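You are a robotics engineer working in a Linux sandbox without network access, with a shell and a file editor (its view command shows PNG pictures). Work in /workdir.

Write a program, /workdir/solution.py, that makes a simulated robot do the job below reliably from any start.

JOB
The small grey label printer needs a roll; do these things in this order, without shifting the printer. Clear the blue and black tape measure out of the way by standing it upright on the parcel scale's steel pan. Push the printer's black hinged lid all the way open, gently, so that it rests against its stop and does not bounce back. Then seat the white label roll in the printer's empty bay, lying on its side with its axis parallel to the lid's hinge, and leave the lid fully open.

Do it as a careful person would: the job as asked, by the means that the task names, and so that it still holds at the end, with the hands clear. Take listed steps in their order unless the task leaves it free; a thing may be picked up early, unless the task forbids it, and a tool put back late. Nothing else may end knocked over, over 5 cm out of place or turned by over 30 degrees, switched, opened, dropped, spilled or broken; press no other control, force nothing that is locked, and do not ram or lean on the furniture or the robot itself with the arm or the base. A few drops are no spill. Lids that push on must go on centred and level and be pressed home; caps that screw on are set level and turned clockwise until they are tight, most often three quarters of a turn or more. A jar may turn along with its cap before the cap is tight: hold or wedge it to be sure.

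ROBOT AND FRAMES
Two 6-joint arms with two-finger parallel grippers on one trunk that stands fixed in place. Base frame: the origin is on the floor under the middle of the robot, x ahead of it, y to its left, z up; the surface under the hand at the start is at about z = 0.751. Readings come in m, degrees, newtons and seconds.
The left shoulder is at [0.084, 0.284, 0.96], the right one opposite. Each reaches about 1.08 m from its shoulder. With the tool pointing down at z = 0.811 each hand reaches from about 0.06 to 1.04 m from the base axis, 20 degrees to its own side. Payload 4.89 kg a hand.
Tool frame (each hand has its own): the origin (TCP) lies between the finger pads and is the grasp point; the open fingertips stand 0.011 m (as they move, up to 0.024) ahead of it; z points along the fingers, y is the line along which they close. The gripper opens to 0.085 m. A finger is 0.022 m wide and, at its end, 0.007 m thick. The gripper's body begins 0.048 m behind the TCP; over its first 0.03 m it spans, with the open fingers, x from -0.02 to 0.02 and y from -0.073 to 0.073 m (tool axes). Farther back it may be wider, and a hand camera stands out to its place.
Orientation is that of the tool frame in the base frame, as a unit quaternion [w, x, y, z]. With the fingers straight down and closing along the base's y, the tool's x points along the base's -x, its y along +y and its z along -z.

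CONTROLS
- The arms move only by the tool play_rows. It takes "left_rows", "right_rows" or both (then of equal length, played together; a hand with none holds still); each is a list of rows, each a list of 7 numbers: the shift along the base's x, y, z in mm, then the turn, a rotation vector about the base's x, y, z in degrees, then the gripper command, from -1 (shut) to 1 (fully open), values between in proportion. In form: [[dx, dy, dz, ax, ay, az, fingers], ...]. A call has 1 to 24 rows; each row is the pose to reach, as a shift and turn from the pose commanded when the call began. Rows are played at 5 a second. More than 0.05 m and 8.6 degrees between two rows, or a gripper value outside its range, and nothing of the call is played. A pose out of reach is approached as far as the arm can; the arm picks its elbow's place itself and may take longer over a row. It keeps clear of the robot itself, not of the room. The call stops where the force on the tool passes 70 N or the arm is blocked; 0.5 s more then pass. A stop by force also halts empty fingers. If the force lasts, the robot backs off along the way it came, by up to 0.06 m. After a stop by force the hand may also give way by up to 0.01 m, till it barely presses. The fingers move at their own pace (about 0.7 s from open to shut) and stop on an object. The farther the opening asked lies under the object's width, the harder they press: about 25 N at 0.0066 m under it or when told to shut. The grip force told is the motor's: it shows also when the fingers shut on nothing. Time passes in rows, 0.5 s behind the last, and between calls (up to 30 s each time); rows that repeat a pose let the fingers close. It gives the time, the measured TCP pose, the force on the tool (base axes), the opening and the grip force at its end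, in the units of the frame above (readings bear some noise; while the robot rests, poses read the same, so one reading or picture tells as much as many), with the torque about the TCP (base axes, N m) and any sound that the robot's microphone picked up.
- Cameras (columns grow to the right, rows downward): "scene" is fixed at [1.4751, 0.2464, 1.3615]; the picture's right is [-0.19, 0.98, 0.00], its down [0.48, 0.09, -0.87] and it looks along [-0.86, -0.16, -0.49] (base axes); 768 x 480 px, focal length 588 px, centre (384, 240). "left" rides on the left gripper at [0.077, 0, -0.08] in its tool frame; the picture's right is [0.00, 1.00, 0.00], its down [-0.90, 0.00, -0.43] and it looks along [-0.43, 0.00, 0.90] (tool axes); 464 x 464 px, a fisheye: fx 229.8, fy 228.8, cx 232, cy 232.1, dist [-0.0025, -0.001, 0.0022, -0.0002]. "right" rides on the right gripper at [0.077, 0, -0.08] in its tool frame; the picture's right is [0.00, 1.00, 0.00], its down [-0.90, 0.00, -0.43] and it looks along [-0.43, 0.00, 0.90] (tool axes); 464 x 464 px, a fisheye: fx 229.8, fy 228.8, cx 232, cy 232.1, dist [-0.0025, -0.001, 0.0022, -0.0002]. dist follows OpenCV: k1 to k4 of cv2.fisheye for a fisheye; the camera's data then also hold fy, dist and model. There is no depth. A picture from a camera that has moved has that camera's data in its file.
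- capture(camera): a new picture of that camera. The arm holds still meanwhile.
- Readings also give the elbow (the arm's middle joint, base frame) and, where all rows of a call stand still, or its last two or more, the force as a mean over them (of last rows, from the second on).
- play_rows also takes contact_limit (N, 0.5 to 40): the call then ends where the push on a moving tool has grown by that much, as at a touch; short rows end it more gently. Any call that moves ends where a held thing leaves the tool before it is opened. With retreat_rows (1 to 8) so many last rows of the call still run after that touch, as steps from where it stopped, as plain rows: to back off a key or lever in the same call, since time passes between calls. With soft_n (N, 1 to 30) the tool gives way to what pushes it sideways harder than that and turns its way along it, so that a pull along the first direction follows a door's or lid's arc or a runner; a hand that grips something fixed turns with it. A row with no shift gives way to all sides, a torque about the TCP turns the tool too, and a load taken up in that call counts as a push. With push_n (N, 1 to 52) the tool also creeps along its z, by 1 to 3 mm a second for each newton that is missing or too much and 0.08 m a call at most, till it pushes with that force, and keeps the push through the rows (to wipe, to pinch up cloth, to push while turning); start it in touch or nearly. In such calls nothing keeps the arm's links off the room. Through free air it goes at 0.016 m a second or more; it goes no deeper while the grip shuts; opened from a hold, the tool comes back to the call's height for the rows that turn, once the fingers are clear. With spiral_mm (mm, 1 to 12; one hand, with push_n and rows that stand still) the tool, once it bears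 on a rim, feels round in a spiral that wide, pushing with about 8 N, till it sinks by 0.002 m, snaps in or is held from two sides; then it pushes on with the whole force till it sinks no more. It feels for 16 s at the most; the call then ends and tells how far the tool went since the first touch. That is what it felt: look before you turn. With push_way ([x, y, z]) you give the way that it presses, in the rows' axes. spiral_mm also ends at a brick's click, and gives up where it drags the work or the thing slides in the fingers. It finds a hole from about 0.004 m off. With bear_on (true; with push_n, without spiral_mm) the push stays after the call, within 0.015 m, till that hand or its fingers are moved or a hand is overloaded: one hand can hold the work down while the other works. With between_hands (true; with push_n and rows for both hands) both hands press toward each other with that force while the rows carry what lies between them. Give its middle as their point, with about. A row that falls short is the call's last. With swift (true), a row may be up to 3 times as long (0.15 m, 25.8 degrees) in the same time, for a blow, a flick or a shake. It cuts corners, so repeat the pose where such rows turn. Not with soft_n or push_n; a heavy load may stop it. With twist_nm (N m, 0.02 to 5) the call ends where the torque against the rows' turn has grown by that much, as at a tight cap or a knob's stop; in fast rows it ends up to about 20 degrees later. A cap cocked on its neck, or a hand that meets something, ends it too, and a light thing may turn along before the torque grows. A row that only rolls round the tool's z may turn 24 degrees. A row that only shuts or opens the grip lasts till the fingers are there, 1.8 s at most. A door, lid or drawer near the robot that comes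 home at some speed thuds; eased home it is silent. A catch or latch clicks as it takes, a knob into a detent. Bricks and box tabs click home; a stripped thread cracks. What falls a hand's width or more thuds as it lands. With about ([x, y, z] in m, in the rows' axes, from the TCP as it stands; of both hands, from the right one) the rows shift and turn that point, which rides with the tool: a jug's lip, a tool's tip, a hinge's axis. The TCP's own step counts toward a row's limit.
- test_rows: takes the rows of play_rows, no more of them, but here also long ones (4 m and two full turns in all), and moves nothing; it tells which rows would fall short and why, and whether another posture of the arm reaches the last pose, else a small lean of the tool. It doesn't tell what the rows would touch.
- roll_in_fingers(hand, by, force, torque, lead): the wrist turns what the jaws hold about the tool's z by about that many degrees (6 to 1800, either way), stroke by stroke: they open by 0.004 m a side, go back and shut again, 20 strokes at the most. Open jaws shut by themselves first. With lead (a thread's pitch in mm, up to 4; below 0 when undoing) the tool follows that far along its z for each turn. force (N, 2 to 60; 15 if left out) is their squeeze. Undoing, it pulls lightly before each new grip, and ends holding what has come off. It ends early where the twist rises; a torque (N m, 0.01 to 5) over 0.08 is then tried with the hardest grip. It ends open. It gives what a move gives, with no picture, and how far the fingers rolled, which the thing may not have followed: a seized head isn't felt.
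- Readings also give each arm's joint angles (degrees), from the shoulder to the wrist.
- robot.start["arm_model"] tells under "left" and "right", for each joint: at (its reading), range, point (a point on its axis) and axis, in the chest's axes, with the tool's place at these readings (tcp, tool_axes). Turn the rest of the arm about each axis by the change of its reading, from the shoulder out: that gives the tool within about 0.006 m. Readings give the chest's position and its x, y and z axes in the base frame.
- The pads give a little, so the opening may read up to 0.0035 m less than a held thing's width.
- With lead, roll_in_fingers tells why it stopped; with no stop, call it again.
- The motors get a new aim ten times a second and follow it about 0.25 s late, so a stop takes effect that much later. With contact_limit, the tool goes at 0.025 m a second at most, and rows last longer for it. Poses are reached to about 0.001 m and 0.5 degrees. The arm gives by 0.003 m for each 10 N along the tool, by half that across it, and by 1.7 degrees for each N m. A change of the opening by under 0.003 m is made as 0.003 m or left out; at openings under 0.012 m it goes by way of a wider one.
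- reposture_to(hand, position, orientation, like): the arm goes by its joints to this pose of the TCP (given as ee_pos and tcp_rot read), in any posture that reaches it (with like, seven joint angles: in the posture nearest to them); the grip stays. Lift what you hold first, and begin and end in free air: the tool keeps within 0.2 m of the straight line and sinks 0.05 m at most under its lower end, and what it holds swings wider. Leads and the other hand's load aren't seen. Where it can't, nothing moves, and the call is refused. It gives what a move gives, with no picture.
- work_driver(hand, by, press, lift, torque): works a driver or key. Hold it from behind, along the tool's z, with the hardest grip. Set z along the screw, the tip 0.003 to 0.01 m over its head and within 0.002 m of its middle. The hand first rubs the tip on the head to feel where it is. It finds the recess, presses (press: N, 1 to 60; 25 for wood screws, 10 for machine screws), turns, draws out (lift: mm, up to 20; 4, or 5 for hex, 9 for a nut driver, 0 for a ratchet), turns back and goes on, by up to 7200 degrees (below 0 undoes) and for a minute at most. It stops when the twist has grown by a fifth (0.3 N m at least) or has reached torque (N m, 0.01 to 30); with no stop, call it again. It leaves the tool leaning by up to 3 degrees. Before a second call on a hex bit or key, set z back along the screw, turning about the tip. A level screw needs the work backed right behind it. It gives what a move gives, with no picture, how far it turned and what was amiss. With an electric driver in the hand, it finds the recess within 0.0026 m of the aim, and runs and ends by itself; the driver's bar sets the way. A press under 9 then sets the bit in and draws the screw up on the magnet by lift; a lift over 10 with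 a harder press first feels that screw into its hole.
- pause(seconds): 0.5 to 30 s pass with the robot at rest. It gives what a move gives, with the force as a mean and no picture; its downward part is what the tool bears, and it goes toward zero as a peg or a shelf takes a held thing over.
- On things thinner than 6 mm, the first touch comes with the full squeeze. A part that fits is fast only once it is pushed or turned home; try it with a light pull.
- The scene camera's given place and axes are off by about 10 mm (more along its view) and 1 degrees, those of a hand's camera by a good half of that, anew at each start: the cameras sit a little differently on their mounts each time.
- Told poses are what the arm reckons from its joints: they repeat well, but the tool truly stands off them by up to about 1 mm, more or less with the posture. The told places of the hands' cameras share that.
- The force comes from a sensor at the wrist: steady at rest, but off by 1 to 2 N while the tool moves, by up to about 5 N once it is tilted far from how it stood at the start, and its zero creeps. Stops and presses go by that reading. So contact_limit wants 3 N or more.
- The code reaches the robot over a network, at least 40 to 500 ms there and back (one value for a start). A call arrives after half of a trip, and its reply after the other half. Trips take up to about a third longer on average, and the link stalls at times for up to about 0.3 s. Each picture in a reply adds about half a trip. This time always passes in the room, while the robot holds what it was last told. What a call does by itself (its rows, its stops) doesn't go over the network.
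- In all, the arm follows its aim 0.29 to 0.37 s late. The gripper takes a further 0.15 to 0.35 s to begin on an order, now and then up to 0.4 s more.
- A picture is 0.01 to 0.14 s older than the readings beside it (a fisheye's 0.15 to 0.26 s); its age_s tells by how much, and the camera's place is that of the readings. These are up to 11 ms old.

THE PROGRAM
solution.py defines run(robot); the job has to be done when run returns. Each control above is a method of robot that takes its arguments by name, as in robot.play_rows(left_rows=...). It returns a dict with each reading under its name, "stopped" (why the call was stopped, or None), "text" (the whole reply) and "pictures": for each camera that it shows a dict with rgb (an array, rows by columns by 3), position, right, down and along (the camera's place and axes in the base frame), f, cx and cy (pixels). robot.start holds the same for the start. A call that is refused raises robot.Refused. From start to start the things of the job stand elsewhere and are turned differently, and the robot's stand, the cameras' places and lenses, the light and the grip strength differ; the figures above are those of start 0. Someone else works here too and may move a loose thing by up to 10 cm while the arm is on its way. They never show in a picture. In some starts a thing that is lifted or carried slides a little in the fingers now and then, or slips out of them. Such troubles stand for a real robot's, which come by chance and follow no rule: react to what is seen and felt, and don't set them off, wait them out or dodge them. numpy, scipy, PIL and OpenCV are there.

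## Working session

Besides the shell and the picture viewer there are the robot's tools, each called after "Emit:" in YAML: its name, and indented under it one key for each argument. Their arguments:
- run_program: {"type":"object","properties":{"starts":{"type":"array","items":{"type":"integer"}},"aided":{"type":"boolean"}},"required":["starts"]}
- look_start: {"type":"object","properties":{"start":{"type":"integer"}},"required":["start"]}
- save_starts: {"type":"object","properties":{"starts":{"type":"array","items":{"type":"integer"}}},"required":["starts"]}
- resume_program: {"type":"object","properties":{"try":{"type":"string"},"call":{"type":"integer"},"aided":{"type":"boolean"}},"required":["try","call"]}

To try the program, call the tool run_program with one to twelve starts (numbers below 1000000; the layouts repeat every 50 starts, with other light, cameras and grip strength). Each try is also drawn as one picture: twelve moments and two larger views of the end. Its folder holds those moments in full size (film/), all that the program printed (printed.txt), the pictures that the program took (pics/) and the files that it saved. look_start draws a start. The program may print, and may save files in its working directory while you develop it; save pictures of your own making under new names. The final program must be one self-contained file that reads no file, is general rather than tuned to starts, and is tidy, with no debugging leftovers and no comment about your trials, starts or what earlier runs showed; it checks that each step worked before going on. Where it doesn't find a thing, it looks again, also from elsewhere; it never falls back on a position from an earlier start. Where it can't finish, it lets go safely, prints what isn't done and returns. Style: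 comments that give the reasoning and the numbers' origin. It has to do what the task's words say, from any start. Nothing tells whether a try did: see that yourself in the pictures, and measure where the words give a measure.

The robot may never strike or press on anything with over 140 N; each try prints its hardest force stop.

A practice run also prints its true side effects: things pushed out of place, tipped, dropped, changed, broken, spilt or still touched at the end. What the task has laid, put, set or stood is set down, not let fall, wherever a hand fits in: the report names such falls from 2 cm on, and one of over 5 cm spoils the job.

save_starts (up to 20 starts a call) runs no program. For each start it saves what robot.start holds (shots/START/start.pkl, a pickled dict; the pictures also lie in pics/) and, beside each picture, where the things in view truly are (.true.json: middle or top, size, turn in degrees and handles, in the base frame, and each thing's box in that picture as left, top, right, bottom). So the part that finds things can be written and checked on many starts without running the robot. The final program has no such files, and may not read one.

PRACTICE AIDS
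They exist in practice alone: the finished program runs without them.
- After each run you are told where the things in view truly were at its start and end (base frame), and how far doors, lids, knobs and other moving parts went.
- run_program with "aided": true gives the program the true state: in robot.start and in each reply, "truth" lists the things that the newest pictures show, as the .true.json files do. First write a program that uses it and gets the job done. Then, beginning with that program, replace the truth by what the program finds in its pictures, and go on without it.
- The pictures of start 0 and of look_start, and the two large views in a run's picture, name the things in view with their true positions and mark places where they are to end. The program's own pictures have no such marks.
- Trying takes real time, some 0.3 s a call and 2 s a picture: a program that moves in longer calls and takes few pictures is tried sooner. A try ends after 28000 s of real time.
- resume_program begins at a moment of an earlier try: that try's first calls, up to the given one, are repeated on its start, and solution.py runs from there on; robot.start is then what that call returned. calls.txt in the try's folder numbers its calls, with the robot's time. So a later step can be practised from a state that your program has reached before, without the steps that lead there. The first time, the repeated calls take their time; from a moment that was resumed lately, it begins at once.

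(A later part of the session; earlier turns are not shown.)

```bash
cd /workdir && cat src/a_model.py src/c_arm.py src/d_move.py; cat t92.py t93.py
```

```text
# ---------------------------------------------------------------- the things and their sizes
# Sizes (m) are measured from hand camera pictures and by touch. The printer's frame has its origin
# in the middle of the hinge: u runs from the printer's front to the hinge, v along the hinge, z up.

BENCH_Z = 0.751  # about, in the base frame; the survey finds the true height
HINGE_UP, PAN_UP = 0.118, 0.061  # over the bench
TOP_Z, TOP_FRONT, TOP_REAR, TOP_HALF = 0.0055, -0.21, -0.1225, 0.0847  # the white top before the lid
LID_HALF = 0.0845
LID_AJAR, LID_STAYS, LID_STOP = 1.3, 66, 100  # degrees: the middle of the gap over its catch; where friction holds it; its stop
LID = (-0.1205, 0, -LID_HALF, LID_HALF, -0.005, 0.0045)
RIB_U, RIB_LENGTH = -0.1115, 0.06  # the low grip on the lid
BOARD = (-0.34, 0.04, -2, 0.33, -HINGE_UP, -0.115)  # the wood on which the printer and the scale stand
PAN = (-0.185, 0.185, -0.13, 0.13, -PAN_UP, 0)
SCALE, PANEL_Z = (-0.195, 0.195, -0.205, 0.135, -PAN_UP, 0), -0.015  # with the panel in front
TAPE_FOOT, TAPE_THICK, TAPE_ACROSS = 0.0335, 0.032, 0.067
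ROLL_RADIUS, ROLL_HALF = 0.04, 0.05
ROLL_SEATED = shift((-0.066, 0, -0.059)) @ turn(Z, 90)  # in the bay's cradle
PRINTER = (-0.212, 0.005, -0.085, 0.085, -0.115, TOP_Z)
PRINTER_PARTS = [
    (-0.212, TOP_REAR, -0.085, 0.085, -0.115, TOP_Z), (-0.19, -0.16, -0.06, 0.06, 0, 0.014),  # its front and keys
    (-0.285, -0.21, -0.065, 0.065, -0.115, -0.085),  # its tray
    (TOP_REAR, 0.005, -0.085, 0.085, -0.115, -0.045),  # the bay, up to the tops of the side guides
    (TOP_REAR, 0, -0.085, -0.077, -0.115, -0.005), (TOP_REAR, 0, 0.077, 0.085, -0.115, -0.005),  # its side walls
    (-0.008, 0.005, -0.085, 0.085, -0.115, -0.005)]  # its rear wall
# The printer has its fixed place on the packing bench, so the rest of the bench is known from it.
FURNITURE = [
    ("lamp post", (-0.395, -0.36, 0.224, 2, -0.12, 1.5)),  # widened outward, so that no arm reaches round behind it
    ("lamp switch", (-0.433, -0.395, 0.209, 0.267, 0.232, 0.32)),
    ("shut carton", (0.06, 0.30, -0.635, -0.165, -0.118, 0.133)),
    ("open carton", (-0.34, 0.03, -1.15, -0.56, -0.115, 0.235)),
    ("lamp boxes", (-0.45, -0.36, -1.1, -0.484, -0.118, 0.11)),
    ("socket", (-0.175, -0.065, 0.215, 0.31, -0.115, 0.02)),
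    ("bench", (-0.78, 0.42, -2, 0.33, -0.2, -0.115))]


class Room:
    """What the arms have to keep clear of, and what loose things may rest on."""

    def __init__(self):
        self.bench = None  # the printer's frame as first found; it stays if the printer is nudged
        self.printer = None
        self.pan = None
        self.things = {}  # name: (frame, box)

    def swing_lid(self, angle):
        self.things["lid"] = self.printer @ turn(Y, angle if angle > 10 else 0), (*LID[:5], 0.015)  # with its rib

    def obstacles(self):
        if self.bench is None:
            return [("anything on the bench", np.eye(4), (0.2, 2, -2, 2, 0, 1.11))]
        return ([(name, self.bench, box) for name, box in FURNITURE] + [("printer", self.printer, box) for box in PRINTER_PARTS]
                + [(name, *thing) for name, thing in self.things.items()])

    def clearance(self, points):
        return np.min([box_gap(points, frame, box) for _, frame, box in self.obstacles()], 0)

    def floor(self, points):
        """The height of the top that lies under each point."""
        height = np.full(points.shape[:-1], self.bench[2, 3] - HINGE_UP)
        for frame, box in ((self.bench, BOARD), (self.pan, (*SCALE[:5], PANEL_Z)), (self.pan, PAN), (self.printer, PRINTER)):
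            if frame is not None:
                height = np.where(box_gap(points, frame, (*box[:4], -9, 9)) < 0, frame[2, 3] + box[5], height)
        return height

# ---------------------------------------------------------------- the arm's shape and reach

# Balls (x, y, z, radius; tool frame) that cover the open gripper, and then its camera and the last wrist link.
GRIPPER_BALLS = ([(x, y, z, 0.0065) for x in (-0.005, 0.005) for y in (-0.046, 0.046) for z in (0.005, -0.004, -0.013, -0.022)]
                 + [(0, y, z, 0.024) for y in (-0.052, 0.052) for z in (-0.045, -0.075)] + [(0, 0, -0.07, 0.03)])
HAND_BALLS = np.array(GRIPPER_BALLS + [(0.085, 0, -0.095, 0.026), (-0.04, 0, -0.105, 0.034)]
                      + [(0, 0, z, 0.043) for z in (-0.11, -0.15, -0.19, -0.23, -0.26)])


class Arm:
    """Closed-form kinematics of one arm, in the elbow-up posture that it starts in.

    Three parallel joints swing in an upright plane that the first joint aims; the wrist stands
    out sideways from that plane. All lengths and signs are read from the robot's arm model.
    """

    def __init__(self, start, side):
        model = start["arm_model"][side]
        used = [0, 1, 3, 4, 5, 6]  # the third entry is a dummy joint
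        point = np.array(model["point"])[used] + start["chest position"]
        axis = np.array(model["axis"])[used]
        across = axis[1]
        self.limits = np.array(model["range"])[used]
        self.base = point[0]
        self.sense = np.sign(axis[0, 2])  # the two arms are mirror images
        self.out = (point - self.base) @ across
        flat = point - np.outer(self.out, across)
        self.upper, self.fore = np.linalg.norm(np.diff(flat[1:4], axis=0), axis=1)
        self.wrist = abs((point[5] - point[4]) @ axis[4])
        self.hand = abs((np.array(model["tcp"]) + start["chest position"] - point[4]) @ axis[5])
        self.padding = 0.0  # added to the links' thickness

    def _plane(self, tcp, tool_z):
        """Heading of the arm's plane, its normal, and the direction of the middle wrist link."""
        centre = tcp - self.hand * tool_z - self.base
        span = np.maximum(np.hypot(centre[:, 0], centre[:, 1]), abs(self.out[4]) + 1e-6)
        heading = np.arctan2(centre[:, 1], centre[:, 0]) - np.arcsin(self.out[4] / span)
        across = np.stack([-np.sin(heading), np.cos(heading), 0 * heading], -1)
        return centre, heading, across, unit(np.cross(tool_z, across))

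    def solve(self, poses):
        """For tool poses: joint angles, degrees left to the nearest limit, and covering balls."""
        poses = np.asarray(poses).reshape(-1, 4, 4)
        tool_x, tool_y, tool_z, tcp = (poses[:, :3, k] for k in range(4))
        centre, heading, across, link = self._plane(tcp, tool_z)
        ahead = np.cross(across, Z)
        inner = centre - self.wrist * link
        r, h = (inner * ahead).sum(-1), inner[:, 2]
        cos_elbow = (r * r + h * h - self.upper ** 2 - self.fore ** 2) / (2 * self.upper * self.fore)
        bend = np.arccos(np.clip(cos_elbow, -1, 1))
        lean = np.arctan2(r, h) - np.arctan2(self.fore * np.sin(bend), self.upper + self.fore * np.cos(bend))
        q = np.degrees(np.stack([
            self.sense * heading, lean, bend,
            lean + bend + np.arctan2(link[:, 2], (link * ahead).sum(-1)),
            np.arccos(np.clip(self.sense * (tool_z * across).sum(-1), -1, 1)),
            self.sense * np.arctan2((tool_y * link).sum(-1), -(tool_x * link).sum(-1))], -1))
        spare = np.minimum(q - self.limits[:, 0], self.limits[:, 1] - q).min(-1)
        # The wrist is singular where the tool lies along the plane's normal: keep 20 degrees off.
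        spare = np.minimum(spare, np.minimum(q[:, 4], 180 - q[:, 4]) - 20)
        spare = np.minimum(spare, q[:, 3] - 20)  # below that the hand folds back under the forearm
        spare = np.where(np.hypot(centre[:, 0], centre[:, 1]) > 0.22, spare, -90)

        elbow = self.base + self.upper * (np.sin(lean)[:, None] * ahead + np.cos(lean)[:, None] * Z)
        wrist2 = self.base + inner
        wrist1 = wrist2 + (self.out[3] - self.out[4]) * across
        outward = -np.sign(self.out[4]) * across
        balls = [(self.base + t * (elbow - self.base) + self.out[1] * across, 0.062) for t in np.linspace(0, 1, 7)]
        forearm = np.linspace(0, 1, 21)
        girth = np.interp(forearm, (0.15, 0.2, 0.65, 0.8), (0.06, 0.039, 0.039, 0.064))  # a tube with a collar at each end
        balls += zip(elbow + forearm[:, None, None] * (wrist1 - elbow), girth)
        balls += [((wrist1 + wrist2) / 2, 0.042), (wrist2 + 0.04 * link, 0.042)]
        caps = wrist1 + 0.035 * outward, wrist2 - 0.025 * link, self.base + centre - 0.025 * tool_z  # of the wrist's joints
        balls += zip(caps, (0.062, 0.058, 0.058))
        hand = np.einsum("nij,kj->nki", poses[:, :3, :3], HAND_BALLS[:, :3]) + tcp[:, None]
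        centres = np.concatenate([hand, np.stack([c for c, _ in balls], 1)], 1)
        return q, spare, centres, np.r_[HAND_BALLS[:, 3], [radius + self.padding for _, radius in balls]]

    def sweep(self, a, b, step=0.04):
        """Poses from a to b: the TCP goes straight and the last joint never passes its end stop."""
        rolls = self.solve([a, b])[0][:, 5] * self.sense
        t = np.linspace(0, 1, 121)[:, None]
        tcp = a[:3, 3] + t * (b[:3, 3] - a[:3, 3])
        tool_z = unit(a[:3, 2] + t * (b[:3, 2] - a[:3, 2]))
        way = self.rolled(tcp, tool_z, rolls[0] + t[:, 0] * (rolls[1] - rolls[0]))
        turns = Rotation.from_matrix(way[1:, :3, :3] @ way[:-1, :3, :3].transpose(0, 2, 1)).magnitude()
        effort = np.cumsum(np.maximum(np.degrees(turns) / 6.0, np.linalg.norm(np.diff(tcp, axis=0), axis=1) / step))
        marks = np.linspace(0, effort[-1], int(effort[-1]) + 2)[1:-1]
        return list(way[np.searchsorted(effort, marks) + 1]) + [b]

    def rolled(self, tcp, tool_z, roll):
        """Tool poses from their places, directions and last joint angles."""
        link = self._plane(tcp, tool_z)[3]
        roll = np.radians(roll)[:, None]
        tool_x = -np.cos(roll) * link - np.sin(roll) * np.cross(tool_z, link)
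        out = np.tile(np.eye(4), (len(tcp), 1, 1))
        out[:, :3] = np.stack([tool_x, np.cross(tool_z, tool_x), tool_z, tcp], -1)
        return out


# ---------------------------------------------------------------- moving

OPEN, SHUT = 1.0, -1.0
JAW = 0.085  # full opening
SAG = 0.025  # a load that meets something has slid by about the height at which it was carried over it


class Failed(Exception):
    """Something did not work this time."""


class Stuck(Exception):
    """The job cannot be finished."""


def first(choices, what):
    for choice in choices:
        return choice
    raise Failed("the arm has no room or reach to " + what)


def jaws(width):
    """Gripper command for that opening."""
    return float(np.clip(2 * width / JAW - 1, SHUT, OPEN))


class Hand:
    """One arm with its gripper. The room tells what it has to keep clear of."""

    def __init__(self, robot, side, room):
        self.robot, self.side, self.room = robot, side, room
        self.arm = Arm(robot.start, side)
        self.other = None
        self.grip = OPEN
        self.load = None  # what it carries: middle (tool frame), radius, width between the fingers
        self.read(robot.start)
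        self.aim = self.pose  # the commanded pose, from which rows count

    def read(self, reply):
        rot = Rotation.from_quat(np.roll(reply[self.side + "_tcp_rot"], -1)).as_matrix()
        self.pose = pose(rot, reply[self.side + "_ee_pos"])
        self.force = np.array(reply[self.side + "_force"])
        self.gap = reply[self.side + "_finger_gap"]

    def holds(self):
        return self.load is not None and abs(self.gap - self.load[2]) < 0.006

    def play(self, poses, grip=None, **options):
        """Goes through these poses; returns why it was stopped, or None."""
        self.grip = self.grip if grip is None else grip
        for begin in range(0, len(poses), 24):
            part = poses[begin:begin + 24]
            rows = [[*(1000 * (p[:3, 3] - self.aim[:3, 3])), *turn_between(self.aim, p), self.grip] for p in part]
            reply = self.robot.play_rows(**{self.side + "_rows": np.round(rows, 3).tolist()}, **options)
            self.read(reply)
            # A row out of reach is cut short without a stop being told, so compare for oneself.
            stopped = reply["stopped"] or ("it fell short" if apart(self.pose, part[-1]) > 0.015 else None)
            self.aim = self.pose if stopped else part[-1]
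            if "blocked" in (stopped or ""):  # a link has met something, so the next plan has to leave more room
                self.arm.padding += 0.004
            if self.load and not self.holds():
                raise Failed("the load has slipped out of the fingers")
            if stopped:
                return stopped
        return None

    def set_grip(self, grip):
        self.load = None
        self.play([self.aim] * 4, grip)

    def feel(self):
        """The force at rest, which is much steadier than that read in motion."""
        self.read(self.robot.pause(seconds=0.5))
        return self.force

    def go(self, goal, step=0.02, **options):
        """Straight to the goal, so far a row."""
        return self.play(line(self.aim, goal, step), **options)

    def touch(self, goal, step, limit=3):
        """Straight toward the goal until something is in the way; tells whether something was.

        The force reading wavers in motion, so a touch counts only when a second try gets no farther.
        """
        for attempt in range(8):
            before = self.pose
            stopped = self.go(goal, min(step, 0.001) if attempt else step, contact_limit=limit + 0.5 * (attempt > 0))
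            if not stopped or "blocked" in stopped or (attempt and apart(self.pose, before) < 0.0015):
                break
        return bool(stopped)

    def room_left(self, poses, touching=(), slack=0):
        """For each pose, the least distance to anything in the room; below 0 also when out of reach.

        The gripper may come near the things named in touching; the hand is taken to be thinner by slack.
        """
        poses = np.asarray(poses).reshape(-1, 4, 4)
        _, spare, centres, radii = self.arm.solve(poses)
        radii[:len(HAND_BALLS)] -= slack
        left = (spare - 4) * 0.002  # a degree of joint travel counts like 2 mm of room
        for name, frame, box in self.room.obstacles():
            skip = len(GRIPPER_BALLS) if name in touching else 0
            left = np.minimum(left, (box_gap(centres[:, skip:], frame, box) - radii[skip:]).min(1))
        if self.load:
            left = np.minimum(left, self.room.clearance(placed(poses, self.load[0][None])[:, 0]) - self.load[1])
        _, _, others, other_radii = self.other.arm.solve(self.other.pose)
        between = np.linalg.norm(centres[:, ::2, None] - others[0, ::2], axis=-1) - radii[::2, None] - other_radii[::2]
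        return np.minimum(left, between.min((1, 2)) - 0.03)

    def ranked(self, options, touching=(), least=0.002, start=None, slack=0):
        """The options that leave that much room, the best first, each as its cost, poses and note."""
        options = list(options)
        if not options:
            return []
        dislikes, poses, notes = zip(*options)
        poses = np.array(poses)
        room = self.room_left(poses, touching, slack).reshape(poses.shape[:2]).min(1)
        rolls = self.arm.solve(poses)[0][:, 5].reshape(poses.shape[:2])
        rolling = abs(np.diff(rolls, prepend=self.arm.solve(self.aim if start is None else start)[0][0, 5])).sum(1)
        cost = np.array(dislikes) + 0.05 * np.exp((least - room) / 0.01) + 2e-5 * rolling
        return [(cost[k], poses[k], notes[k]) for k in np.argsort(cost) if room[k] >= least and abs(rolls[k]).max() < 165]

    def route(self, start, goal):
        """A clear way, or None. Two via poses are bent away from what is in the way."""
        needed = min(0.02, *(self.room_left([start, goal]) - 0.004))
        rolls = self.arm.solve([start, goal])[0][:, 5] * self.arm.sense
        ends = [np.r_[place[:3, 3], place[:3, 2], roll] for place, roll in zip((start, goal), rolls)]
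        vias = np.linspace(*ends, 5)[1::2]
        spread = np.array([0.08, 0.08, 0.08, 0.2, 0.2, 0.0, 25.0])  # of a via's place, direction and roll

        def rate(trial):
            stops = [start, *self.arm.rolled(trial[:, :3], unit(trial[:, 3:6]), trial[:, 6]), goal]
            way = [p for a, b in zip(stops, stops[1:]) for p in self.arm.sweep(a, b)]
            left = self.room_left(way)
            return 0.04 * len(way) + 10 * np.maximum(0.04 - left, 0).sum() + 100 * max(needed - left.min(), 0), way, left.min()

        best = rate(vias)
        dice = np.random.default_rng(0)
        for attempt in range(600):
            if best[2] > 0.035 or (attempt > 120 and best[2] >= needed):
                break
            trial = vias + dice.normal(size=vias.shape) * spread * dice.uniform(0.2, 1.2) * (dice.random(vias.shape) < 0.5)
            rated = rate(trial)
            if rated[0] < best[0]:
                vias, best = trial, rated
        return best[1] if best[2] >= needed else None

    def travel(self, goals, grip=None):
        """To the first of the goals that there is a way to. It leads through free air, so nothing should stop it."""
        way = first(filter(None, (self.route(self.aim, goal) for goal in goals)), "get there")
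        stopped = self.play([*way, way[-1], way[-1]], grip)
        if stopped:
            raise Failed("the %s arm did not get through: %s" % (self.side, stopped))
        self.aim = self.pose  # at rest in free air the two agree; this clears what earlier stops left unknown

    def low_way(self, goal):
        """A way for the load: if there is room, straight and just clear of things, so that it has not far to fall."""
        way = np.array([self.aim, *self.arm.sweep(self.aim, goal, 0.03)])
        middles = placed(way, self.load[0][None])
        heights = self.room.bench[2, 3] + np.arange(-0.05, 0.3, 0.004)
        clear = self.room.clearance(middles * (1, 1, 0) + heights[:, None] * Z) > self.load[1] + 0.01
        span = np.linalg.norm(middles[..., :2] - middles[:, 0, :2], axis=-1)
        way[:, 2, 3] += (heights[clear.argmax(1)] - span).max(1) - middles[:, 0, 2]  # slopes of 45 degrees at most
        stops = [self.aim, *way, goal]
        if self.room_left(way).min() > min(0.008, self.room_left([way[0], goal]).min() - 0.002) > -0.004:
            return [p for a, b in zip(stops, stops[1:]) for p in line(a, b, 0.045)]
        return line(self.aim, way[0]) + first(filter(None, [self.route(way[0], goal)]), "carry its load")

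    def carry(self, goal):
        """Takes the load to the goal, or over it. A load that has slid down in the fingers is felt
        when it meets something, before it is dragged, and is carried higher from there on."""
        for _ in range(4):
            if not self.play([*self.low_way(goal), goal, goal], contact_limit=5):
                self.aim = self.pose
                return
            self.other.robot.job.note("SAG")  # self.note(
            self.go(raised(SAG, self.aim), 0.01)
            goal = raised(SAG, goal)
            self.load[0][:] -= SAG * self.aim[2, :3]
        raise Failed("the load keeps meeting something")
from t83 import *
def one(s):
    j,h,F=mock(s); T=dev.truth(s); room=j.room
    h.pose=h.aim=shift((0.5,0.2*np.sign(h.arm.base[1]),1.15))@DOWN
    room.pan=tpose(T['scale platter']); room.things['scale']=room.pan,SCALE; room.swing_lid(100)
    out=[s]
    for u in (-0.064,-0.066,-0.068):
      for tilt in (30,-30):
        roll=F@shift((u,0,-0.033))@turn(Z,90)@turn(Y,tilt)
        out.append(desc(j,roll))
    return out
with Pool(2) as p:
    for l in p.imap(one,(0,4,5,13,14,35)): print(*l)
from data import *
import sys
np.set_printoptions(precision=4,suppress=True,linewidth=200)
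f='runs/'+sys.argv[1]
C={c[0]:c for c in pickle.load(open(f+'/calls.pkl','rb'))}; L={l['n']:l for l in pickle.load(open(f+'/log.pkl','rb'))}
for n in map(int,sys.argv[2:]):
    l=L[max(k for k in L if k<n)]; side=l['camera']; r=C[n][3]; P=pose(Rotation.from_quat(np.roll(r[side+'_tcp_rot'],-1)).as_matrix(),r[side+'_ee_pos'])
    F=l['printer']; R=l['things']['roll'][0]; H=inverse(R)@P
    q=apply(H,tip(0.08)*Z); past=q[1:]@H[1:3,2]/np.hypot(*H[1:3,2])**2
    print(n,'along %.4f past %.4f'%(q[0]-past*H[0,2],past),'roll',(inverse(F)@R)[:3,3],(inverse(F)@R)[:3,0],'true',apply(inverse(F),l['truth']['label roll']['centre']),'tool',(inverse(F)@P)[:3].T.ravel(),'F',np.array(r[side+'_force'])@P[:3,:3],'T',np.array(r[side+'_ft_torque'])@P[:3,:3])
```

```bash
cd /workdir && ls runs/046* | head -30; ls runs/046_start44 runs/046_start44/film; sed -n 135,175p runs/046_start44/calls.txt | cut -c1-200
```

```text
runs/046_start40:
calls.txt
film
film.png
pics
printed.txt
solution.py

runs/046_start41:
calls.txt
film
film.png
pics
printed.txt
solution.py

runs/046_start42:
calls.txt
film
film.png
pics
printed.txt
solution.py

runs/046_start43:
calls.txt
film
film.png
pics
printed.txt
runs/046_start44:
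calls.txt
film
film.png
pics
printed.txt
solution.py

runs/046_start44/film:
00_0s.png
01_28s.png
02_75s.png
03_113s.png
04_158s.png
05_202s.png
06_270s.png
07_347s.png
08_438s.png
09_554s.png
10_732s.png
11_895s.png
135 355.1 s capture
136 358.0 s play_rows
137 358.1 s capture
138 364.1 s play_rows
139 366.8 s play_rows
140 367.0 s capture
141 372.6 s play_rows
142 377.5 s play_rows
143 377.5 s capture
144 385.9 s play_rows
145 386.0 s capture
146 387.0 s play_rows
147 390.5 s play_rows
148 392.4 s play_rows
149 393.9 s play_rows
150 404.6 s play_rows
151 406.5 s play_rows
152 410.6 s play_rows
153 413.1 s play_rows
154 416.0 s play_rows
155 419.4 s play_rows
156 419.5 s capture
157 425.4 s play_rows
158 427.0 s play_rows
159 427.1 s capture
160 431.8 s play_rows
161 431.9 s capture
162 437.6 s play_rows
163 437.7 s capture
164 445.8 s play_rows
165 445.9 s capture
166 451.7 s play_rows
167 454.4 s play_rows
168 454.5 s capture
169 459.2 s play_rows
170 459.2 s capture
171 464.0 s play_rows
172 464.1 s capture
173 472.2 s play_rows
174 472.3 s capture
175 478.1 s play_rows
```

View /workdir/runs/046_start44/film.png

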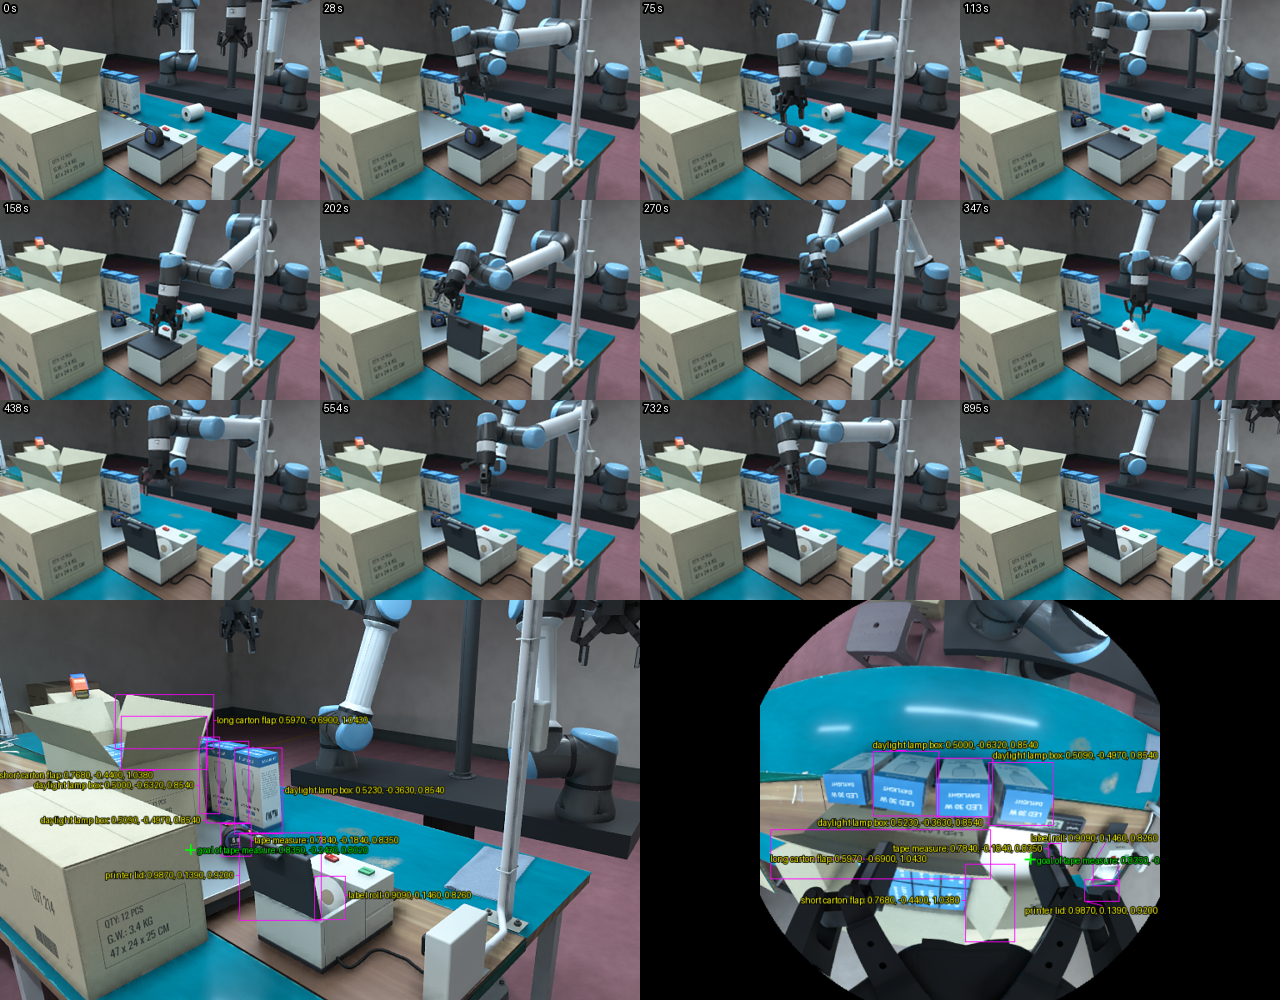

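```bash
cd /workdir && ls runs/047*; ls runs/047*/pics | head -80 | tr '\n' ' '; cat src/z_dev.py; cat brief.py; cat calls.py
```

```text
calls.pkl
calls.txt
film
film.png
log.pkl
notes.txt
pics
printed.txt
solution.py
190_left.json 190_left.png 193_left.json 193_left.png 196_left.json 196_left.png 199_left.json 199_left.png 202_left.json 202_left.png 204_left.json 204_left.png 207_left.json 207_left.png 210_left.json 210_left.png 214_left.json 214_left.png 216_left.json 216_left.png 219_left.json 219_left.png 222_left.json 222_left.png 225_left.json 225_left.png 227_left.json 227_left.png 230_left.json 230_left.png 232_left.json 232_left.png 236_left.json 236_left.png 238_left.json 238_left.png 240_left.json 240_left.png 242_left.json 242_left.png 244_left.json 244_left.png 248_left.json 248_left.png 250_left.json 250_left.png 253_left.json 253_left.png 255_left.json 255_left.png 257_left.json 257_left.png 259_left.json 259_left.png 262_left.json 262_left.png 264_left.json 264_left.png 267_left.json 267_left.png 269_left.json 269_left.png 271_left.json 271_left.png 274_left.json 274_left.png 276_left.json 276_left.png 280_left.json 280_left.png 282_left.json 282_left.png 285_left.json 285_left.png 287_left.json 287_left.png 290_left.json 290_left.png 292_left.json 292_left.png 

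import pickle
np.set_printoptions(precision=4,suppress=True,linewidth=200)
LM={'bench lamp switch':(-0.4355,0.238),'print button':(-0.175,0.045),'printer switch':(-0.175,-0.045)}
def true_frame(T,far=True):
    a=[(0,0)]; b=[T['printer lid']['pivot'][:2]]
    for k,v in LM.items():
        if k in T and (far or 'print' in k): a.append(v); b.append(T[k]['centre'][:2])
    a=np.array(a);b=np.array(b); A=(a-a.mean(0))@[1,1j];B=(b-b.mean(0))@[1,1j]
    y=np.angle((B*A.conj()).sum()); F=np.eye(4); F[:2,:2]=[[np.cos(y),-np.sin(y)],[np.sin(y),np.cos(y)]]
    F[:2,3]=b.mean(0)-F[:2,:2]@a.mean(0); F[2,3]=T['printer lid']['pivot'][2]
    return F
def say(*a): print(*a,file=open('notes.txt','a'))
class Spy:
    def __init__(s,robot):
        s.r=robot; s.start=robot.start; s.Refused=robot.Refused; s.T={}; s.log=[]; s.calls=[]; s.F=None; s.n=0; s.see(robot.start)
    def see(s,r):
        for t in r.get('truth') or []: s.T[t['name']]=t
        if s.F is None and 'printer lid' in s.T and 'print button' in s.T: s.F=true_frame(s.T); s.p0=np.array(s.T['printer lid']['pivot']); s.c0=np.array(s.T['print button']['centre'])
    def __getattr__(s,name):
        def call(**k):
            r=getattr(s.r,name)(**k); s.n+=1; s.see(r)
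            s.calls.append((s.n,name,k,{a:b for a,b in r.items() if a!='pictures'}))
            if name=='capture':
                j=s.job; q=j.quirks[k['camera']]; s.log.append(dict(n=s.n,camera=k['camera'],truth=dict(s.T),printer=j.room.printer,bench=j.room.bench,pan=j.room.pan,mount=q.mount.copy(),white=q.white,hand=j.hand.pose,F=s.F,things=dict(j.room.things)))
            else:
                x=[l for l in r['text'].split('\n') if l and not l.startswith(('left','right','chest','time','truth'))]
                if (x or r['stopped']) and not ('contact_limit' in k and 'heard' not in r['text'] and 'as was asked' in str(r['stopped'])): say('   #%d'%s.n,str(x).replace('; the commanded pose is now the measured one','')[:250])
            return r
        return call
def note(self,tag,*more,frame=None,name=None,views=(),thing=None):
    s=self.robot; h=self.hand; F=self.room.printer; out=['#%d %.0fs %s'%(s.n,s.calls[-1][3].get('time_s',0) if s.calls else 0,tag)]
    if name:
        t=s.T.get({'roll':'label roll'}.get(name,name)); m=180 if name=='roll' else 360
        if frame is None: out+=['NONE']
        else:
            out+=[name[:4],'at',apply(inverse(F),frame[:3,3]).round(3),'up',frame[2,:3].round(),'merit',np.round([thing.merit(v,frame) for v in views],2)]
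            if t: D=inverse(shift(t.get('top',t.get('centre')))@turn(Z,t['yaw']))@frame; out+=['err',(D[:3,3]*1000).round(1),round((np.degrees(np.arctan2(D[1,0],D[0,0]))+m/2)%m-m/2,1),'tilt',t.get('tilt')]
    elif tag in('first','survey','check'):
        if s.F is not None: D=inverse(true_frame(s.T,False) if tag=='check' else s.F)@F; out+=['err at rib',((apply(D,(-0.11,0,0))-(-0.11,0,0))*1000).round(1),np.degrees(D[1,0]).round(2),'lid',s.T['printer lid']['now']]
    else:
        if 'printer lid' in s.T and s.F is not None: t=s.T['printer lid']; out+=['lid',t['now'],((t['pivot']-s.p0)*1000).round(0),((s.T['print button']['centre']-s.c0)*1000).round(0)]
        if F is not None: out+=['F',(h.force@F[:3,:3]).round(1),'gap',h.gap]
    say(*out,*[np.round(m,4) for m in more])
Job.note=note
def run(robot):
    spy=Spy(robot); job=spy.job=Job(spy)
    try: job.run()
    finally: pickle.dump(spy.log,open('log.pkl','wb')); pickle.dump(spy.calls,open('calls.pkl','wb'))
import sys,glob,re,numpy as np
def nums(s): return [float(x) for x in re.findall(r'-?\d+\.?\d*',s)]
for f in sorted(glob.glob('runs/%s*/notes.txt'%sys.argv[1]),key=lambda f:nums(f)):
    out=[]; extra=[]
    for l in open(f):
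        w=l.split(); 
        if l.startswith('   #'):
            if 'held thing' in l: out.append(w[0]+'DROP')
            elif 'heard: click' not in l: extra.append(l.strip()[:160])
            continue
        tag=w[2]
        if tag=='TROUBLE': extra.append(w[0]+' '+l.split('TROUBLE')[1].split(' lid ')[0].strip())
        elif 'NONE' in l: out.append(w[0]+tag[:4]+'0')
        elif tag in('pan','found','near') and 'err' in l:
            e=nums(l.split('err')[1].split('tilt')[0]); 
            if np.hypot(*e[:2])>(10 if tag=='pan' else 3) or abs(e[3])>6: out.append('%s%s err%s'%(w[0],tag,np.round(e).astype(int).tolist()))
        elif tag=='down': out.append('down%.0f'%(1000*float(w[-1])))
        elif tag=='touch': out.append('tilt%.0f'%float(w[-1]))
        elif tag=='let': out.append('ajar%s/%sN'%(w[5],w[-1]))
        elif tag=='probe': out.append('p%.1f'%(1000*float(w[-1])))
        elif tag=='SAG': out.append(w[0]+'SAG')
        elif tag=='entry': out.append('in%.1f'%(1000*nums(l.split('gap')[1])[1]))
        elif tag=='arc' and w[3]!='None': extra.append(l[:90])
        elif tag=='stop': out.append('stop'+w[-1])
        elif tag=='seat': out.append('seat%.0f'%(1000*float(w[-1])))
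        elif tag=='bay': out.append('bay'+l.split('merit ')[1].split(']')[0].replace('  ',' ')+']')
        elif tag=='end': out.append('END %s %s'%(w[1],re.sub(r'[ .]+',' ',l.split('lid')[1].split('F')[0]) if 'lid' in l else ''))
    print(f.split('/')[1][9:],*out[:24]); 
    for e in extra[:8]: print('     ',e)
import pickle,sys,numpy as np
np.set_printoptions(precision=1,suppress=True,linewidth=200)
for n,name,k,r in pickle.load(open('runs/%s/calls.pkl'%sys.argv[1],'rb')):
    if int(sys.argv[2])<=n<=int(sys.argv[3]) and name!='capture':
        sd='right' if 'right_rows' in k else 'left'; rows=k.get(sd+'_rows',[[]])
        print(n,r['time_s'],len(rows),np.array(rows[-1]),k.get('contact_limit'),r[sd+'_ee_pos'],r[sd+'_force'],r[sd+'_ft_torque'],r[sd+'_finger_gap'],r[sd+'_finger_force'],str(r['stopped'])[:18],r[sd+'_joint angles'] if len(sys.argv)>4 else '')
```

```bash
cd /workdir && d=$(ls -d runs/047*); cat $d/notes.txt | cut -c1-170 | head -50; python3 - <<'E'
from PIL import Image
import glob
d=glob.glob('/workdir/runs/047*')[0]
n=[214,216,219,222,225,227]
im=Image.new('RGB',(464*3,464*2))
for i,k in enumerate(n): im.paste(Image.open(f'{d}/pics/{k}_left.png'),(464*(i%3),464*(i//3)))
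im.save('/workdir/m.png')
E
```

```text
#0 0s first err at rib [ 4.1  1.3 10. ] -0.59 lid 100.0
#3 0s survey err at rib [ 1.8  1.5 -8.3] -0.55 lid 100.0 60
#11 0s survey err at rib [ 2.4  2.2 -7.2] -0.27 lid 100.0 102
#16 0s survey err at rib [ 0.1 -0.9  0.4] 0.01 lid 100.0 161
#22 0s survey err at rib [ 0.4 -0.8  0.1] -0.18 lid 100.0 220
#22 0s TROUBLE the printer's outline does not fit its pictures lid 100.0 [0. 0. 0.] [0. 0. 0.] F [-0.1 -0.9 -0.3] gap 0.0846
#24 0s survey err at rib [-1.2  0.6 -7.9] -0.41 lid 100.0 60
#37 0s survey err at rib [ 0.7 -0.3 -7.8] -0.37 lid 100.0 119
#39 0s survey err at rib [ 0.2 -1.   0.7] -0.41 lid 100.0 176
#42 0s survey err at rib [ 0.2 -1.   1.4] -0.41 lid 100.0 236
#42 0s TROUBLE the printer's outline does not fit its pictures lid 100.0 [0. 0. 0.] [0. 0. 0.] F [-0.3 -1.3 -0.3] gap 0.0846
#48 0s survey err at rib [ 1.1  0.5 -9. ] -0.36 lid 100.0 60
#50 0s survey err at rib [-2.   4.4 -4.8] -0.12 lid 100.0 108
#58 0s survey err at rib [ 0.1 -0.6  2.6] -0.01 lid 100.0 158
#60 0s survey err at rib [ 0.1 -0.9  2.1] -0.14 lid 100.0 220
#60 0s TROUBLE the printer's outline does not fit its pictures lid 100.0 [0. 0. 0.] [0. 0. 0.] F [ 0.3 -0.7 -0.3] gap 0.0846
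#66 0s survey err at rib [ 1.3  0.6 -9. ] -0.35 lid 100.0 59
#68 0s survey err at rib [-1.3  3.3 -5.8] -0.17 lid 100.0 108
#78 0s survey err at rib [ 0.1 -1.4  0.3] -0.15 lid 100.0 165
#78 0s TROUBLE the printer's outline does not fit its pictures lid 100.0 [0. 0. 0.] [0. 0. 0.] F [-0.  -1.1 -0.1] gap 0.0846
#80 0s survey err at rib [-1.4  0.6 -8.3] -0.35 lid 100.0 60
#93 0s survey err at rib [ 0.8 -0.3 -8.1] -0.31 lid 100.0 119
#95 0s survey err at rib [-0.1 -0.8  2.7] -0.01 lid 100.0 177
#98 0s survey err at rib [ 0.2 -0.7  1.7] -0.1 lid 100.0 237
#98 0s TROUBLE the printer's outline does not fit its pictures lid 100.0 [0. 0. 0.] [0. 0. 0.] F [ 0.2 -0.9  0.1] gap 0.0846
#104 0s survey err at rib [ 1.1  0.8 -9.1] -0.34 lid 100.0 59
#106 0s survey err at rib [-0.5  3.5 -6.1] -0.22 lid 100.0 107
#114 0s survey err at rib [ 0.4 -1.3 -1.6] -0.41 lid 100.0 158
#116 0s survey err at rib [ 0.3 -0.7 -0.1] -0.08 lid 100.0 215
#116 0s TROUBLE the printer's outline does not fit its pictures lid 100.0 [0. 0. 0.] [0. 0. 0.] F [ 0.3 -0.9  0.2] gap 0.0846
#121 0s survey err at rib [-0.2  0.3 -8.7] -0.43 lid 100.0 60
#134 0s survey err at rib [ 1.7 -0.1 -8.5] -0.56 lid 100.0 119
#134 0s TROUBLE the printer's outline does not fit its pictures lid 100.0 [0. 0. 0.] [0. 0. 0.] F [ 0.1 -1.   0.6] gap 0.0846
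#136 0s survey err at rib [-1.3  0.3 -8.4] -0.35 lid 100.0 60
#146 0s survey err at rib [ 4.4 -3.3 -4.9] -0.24 lid 100.0 119
#149 0s survey err at rib [ 0.3 -0.7  0.1] -0.07 lid 100.0 177
#151 0s survey err at rib [ 0.4 -0.9  0.5] -0.23 lid 100.0 229
#154 0s survey err at rib [ 0.4 -0.9  0.3] -0.28 lid 100.0 288
#156 0s pan scal at [-0.108 -0.392 -0.057] up [0. 0. 1.] merit [] err [-1.1 -2.5  0.3] -0.0 tilt None 0.698
#158 0s glimpse NONE
#161 0s glimpse tape at [-0.161 -0.337 -0.022] up [ 1.  0. -0.] merit [1.53] err [ 0.2 -1.4  1.9] 1.4 tilt 1
#167 0s found tape at [-0.161 -0.338 -0.024] up [0. 0. 1.] merit [1.52 2.12 1.72] err [-0.1 -0.6  0.8] 1.3 tilt 1
#169 0s check err at rib [ 0.4 -0.9  0.3] -0.28 lid 100.0 59 101.5
#172 846s arc None lid 100.0 [0. 0. 0.] [0. 0. 0.] F [ 1.  -1.5  2.6] gap 0.0846
#183 860s stop lid 100.0 [0. 0. 0.] [0. 0. 0.] F [-2.9 -1.5  2.1] gap 0.085 100.0
#187 0s check err at rib [ 0.4 -0.9  0.3] -0.28 lid 100.0 59 101.5
#189 0s glimpse NONE
#192 0s glimpse roll at [-0.632  0.071 -0.078] up [0. 0. 1.] merit [0.94] err [ -71.6 -565.1  -44.7] -74.1 tilt 89
#197 0s found NONE
#199 0s found NONE
```

View /workdir/m.png

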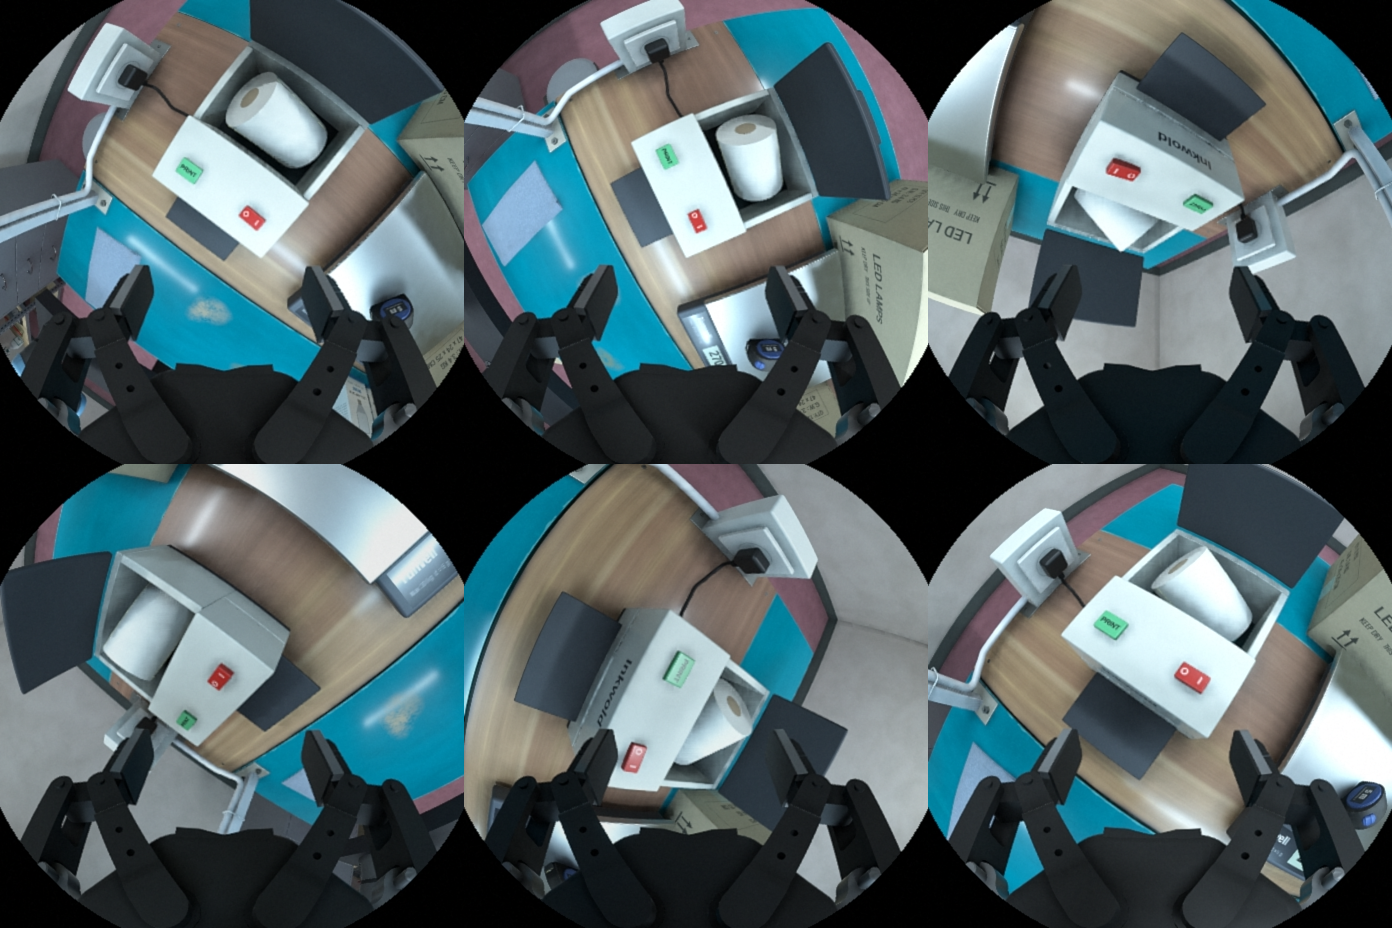

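```bash
cd /workdir && d=$(basename $(ls -d runs/047*)); sed -n 51,75p runs/$d/notes.txt | cut -c1-170; python3 calls.py $d 232 237
```

```text
#202 0s found NONE
#204 0s glimpse NONE
#206 0s glimpse roll at [-0.626  0.052 -0.078] up [0. 0. 1.] merit [0.89] err [ -53.3 -558.9  -44.7] -85.6 tilt 89
#211 0s found NONE
#213 0s found NONE
#215 0s found NONE
#217 0s glimpse NONE
#220 0s glimpse roll at [-0.067  0.014  0.045] up [0. 0. 1.] merit [0.97] err [-12.3  -0.3  78.8] 0.5 tilt 89
#225 0s found roll at [-0.071  0.004 -0.018] up [-1. -1.  0.] merit [1.58 0.76 0.83] err [-2.3 -4.5 15. ] 3.1 tilt 89
#228 0s near roll at [-0.068  0.001 -0.031] up [-1. -1.  0.] merit [1.44] err [ 0.4 -1.   2.2] 0.3 tilt 89
#228 0s TROUBLE the roll has moved lid 100.0 [0. 0. 0.] [0. 0. 0.] F [ 0.6 -2.1  0.7] gap 0.0846
#230 0s check err at rib [ 0.4 -0.9  0.3] -0.28 lid 100.0 60 101.0
#233 0s check err at rib [ 0.4 -0.9  0.3] -0.28 lid 100.0 58 100.5
#235 0s check err at rib [ 0.4 -0.9  0.3] -0.28 lid 100.0 60 101.0
#235 0s bay roll at [-0.068  0.    -0.03 ] up [-1.  0. -1.] merit [1.33 1.83 1.67] err [ 1.1 -1.5  3.1] 1.1 tilt 89 0
#237 0s check err at rib [ 0.4 -0.9  0.3] -0.28 lid 100.0 59 101.5
#239 0s near roll at [-0.068  0.001 -0.03 ] up [-1.  0. -1.] merit [1.93] err [ 0.2 -1.1  3.1] 0.0 tilt 89
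#242 1026s grip lid 100.0 [0. 0. 0.] [0. 0. 0.] F [ 0.4 -2.4  2.4] gap 0.0846 21.669
#244 1028s TROUBLE the fingers did not get round the roll lid 100.0 [0. 0. 0.] [0. 0. 0.] F [ 0.2 -2.   0.5] gap 0.0846
#246 0s check err at rib [ 0.4 -0.9  0.3] -0.28 lid 100.0 58 101.5
#249 0s check err at rib [ 0.4 -0.9  0.3] -0.28 lid 100.0 60 102.0
#251 0s check err at rib [ 0.4 -0.9  0.3] -0.28 lid 100.0 59 100.0
#251 0s bay roll at [-0.068  0.001 -0.031] up [-1. -0. -1.] merit [1.74 0.86 1.76] err [ 0.9 -1.5  2.4] 0.3 tilt 89 0
#253 0s check err at rib [ 0.4 -0.9  0.3] -0.28 lid 100.0 60 101.0
#255 0s near roll at [-0.068  0.001 -0.031] up [-1. -0. -1.] merit [1.72] err [ 0.9 -1.1  2.4] -0.0 tilt 89
232 1001.0 9 [ -6.5  -3.8  -1.6   7.    4.  -38.1   1. ] None [0.8404, 0.1202, 1.0417] [0.6, -0.9, 0.7] [0.12, 0.09, 0.05] 0.0846 0.1 None 
234 1005.8 18 [ 23.6  -6.4   3.9 -15.9  -9.4  87.9   1. ] None [0.864, 0.1136, 1.0458] [0.7, -1.2, 1.3] [0.17, 0.14, 0.04] 0.0846 0.1 None 
236 1010.7 13 [-17.2   0.4  -3.4  10.7   6.5 -58.6   1. ] None [0.8467, 0.1139, 1.0429] [0.5, -1.1, 0.7] [0.16, 0.09, 0.06] 0.0846 0.1 None 
```

```bash
cd /workdir && d=$(basename $(ls -d runs/047*)); python3 t93.py $d 240 241 242 256 257 258; grep -n "def in_bay" -A32 src/b_things.py
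```

```text
240 along -0.0375 past -0.0546 roll [-0.0684  0.0004 -0.0302] [ 0.0179 -0.7782 -0.6278] true [-0.0669  0.0014 -0.0333] tool [ 0.0179  0.9346  0.3551  0.9945 -0.0533  0.09    0.103   0.3516 -0.9305 -0.076   0.0059  0.0559] F [-1.7438 -0.0295 -1.4207] T [-0.0065  0.2572 -0.0206]
241 along -0.0373 past -0.0145 roll [-0.0684  0.0004 -0.0302] [ 0.0179 -0.7782 -0.6278] true [-0.0669  0.0014 -0.0333] tool [ 0.0157  0.9348  0.3549  0.9949 -0.05    0.0877  0.0997  0.3517 -0.9308 -0.0712  0.0198  0.0185] F [-1.0003  0.2489 -1.8621] T [ 0.0519  0.1881 -0.0054]
242 along -0.0373 past -0.0145 roll [-0.0684  0.0004 -0.0302] [ 0.0179 -0.7782 -0.6278] true [-0.0669  0.0014 -0.0333] tool [ 0.0177  0.9347  0.3551  0.9951 -0.051   0.0847  0.0973  0.3518 -0.931  -0.072   0.0198  0.0184] F [-1.3573  0.7401 -3.0282] T [ 0.0986  0.2037 -0.0083]
256 along -0.0362 past -0.0550 roll [-0.0684  0.0005 -0.0309] [ 0.0071 -0.7864 -0.6176] true [-0.0669  0.0014 -0.0333] tool [-0.0297 -0.9376 -0.3463 -0.9941  0.0638 -0.0873  0.104   0.3417 -0.934  -0.0751  0.0059  0.0547] F [ 1.3987 -0.0608 -1.4765] T [-0.0148 -0.2025 -0.0077]
257 along -0.0362 past -0.0161 roll [-0.0684  0.0005 -0.0309] [ 0.0071 -0.7864 -0.6176] true [-0.0669  0.0014 -0.0333] tool [-0.0304 -0.9372 -0.3474 -0.9945  0.0631 -0.0831  0.0998  0.343  -0.934  -0.0713  0.0191  0.0183] F [ 1.014   0.3108 -2.1178] T [-0.0371 -0.2061  0.0214]
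258 along -0.0363 past -0.0161 roll [-0.0684  0.0005 -0.0309] [ 0.0071 -0.7864 -0.6176] true [-0.0669  0.0014 -0.0333] tool [-0.0299 -0.9372 -0.3476 -0.9943  0.0636 -0.0858  0.1025  0.343  -0.9337 -0.0715  0.0192  0.0184] F [ 0.992  -0.8665 -2.5387] T [-0.0963 -0.1919 -0.0001]
192:    def in_bay(self, views, printer):
193-        """Whether it lies level in the cradle, along the hinge; and its frame, if it is in the bay at all."""
194-        seat = printer @ ROLL_SEATED
195-        level = self.refine(views, seat, FINE, lambda points: seat[2, 3] - ROLL_RADIUS)
196-        askew = self.refine(views, raised(0.03, seat), TUMBLED + FINE)
197-        level_merit, askew_merit = (np.mean([self.merit(view, frame) for view in views]) for frame in (level, askew))
198-        if level_merit < max(0.65 * askew_merit, 0.5):  # the bay's walls may hide half of a seated roll's outline
199-            # In an empty bay the free fit wanders off onto the printer's white top.
200-            return False, askew if askew_merit > 0.8 and apart(askew, seat) < 0.045 else None
201-        # Its crown is about 0.65 times as bright as the printer's top, the empty bay 0.07 times.
202-        crown = apply(seat, grid(np.linspace(-0.04, 0.04, 9), (-0.02, 0, 0.02), 0.036))
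203-        white = any(np.percentile(view.colour(crown) / top_colour(view, printer), 10) > 0.25 for view in views)
204-        seated = white and apart(level, seat) < 0.01 and abs(level[:3, 0] @ seat[:3, 0]) > 0.99
205-        return seated, seat if seated else None
```

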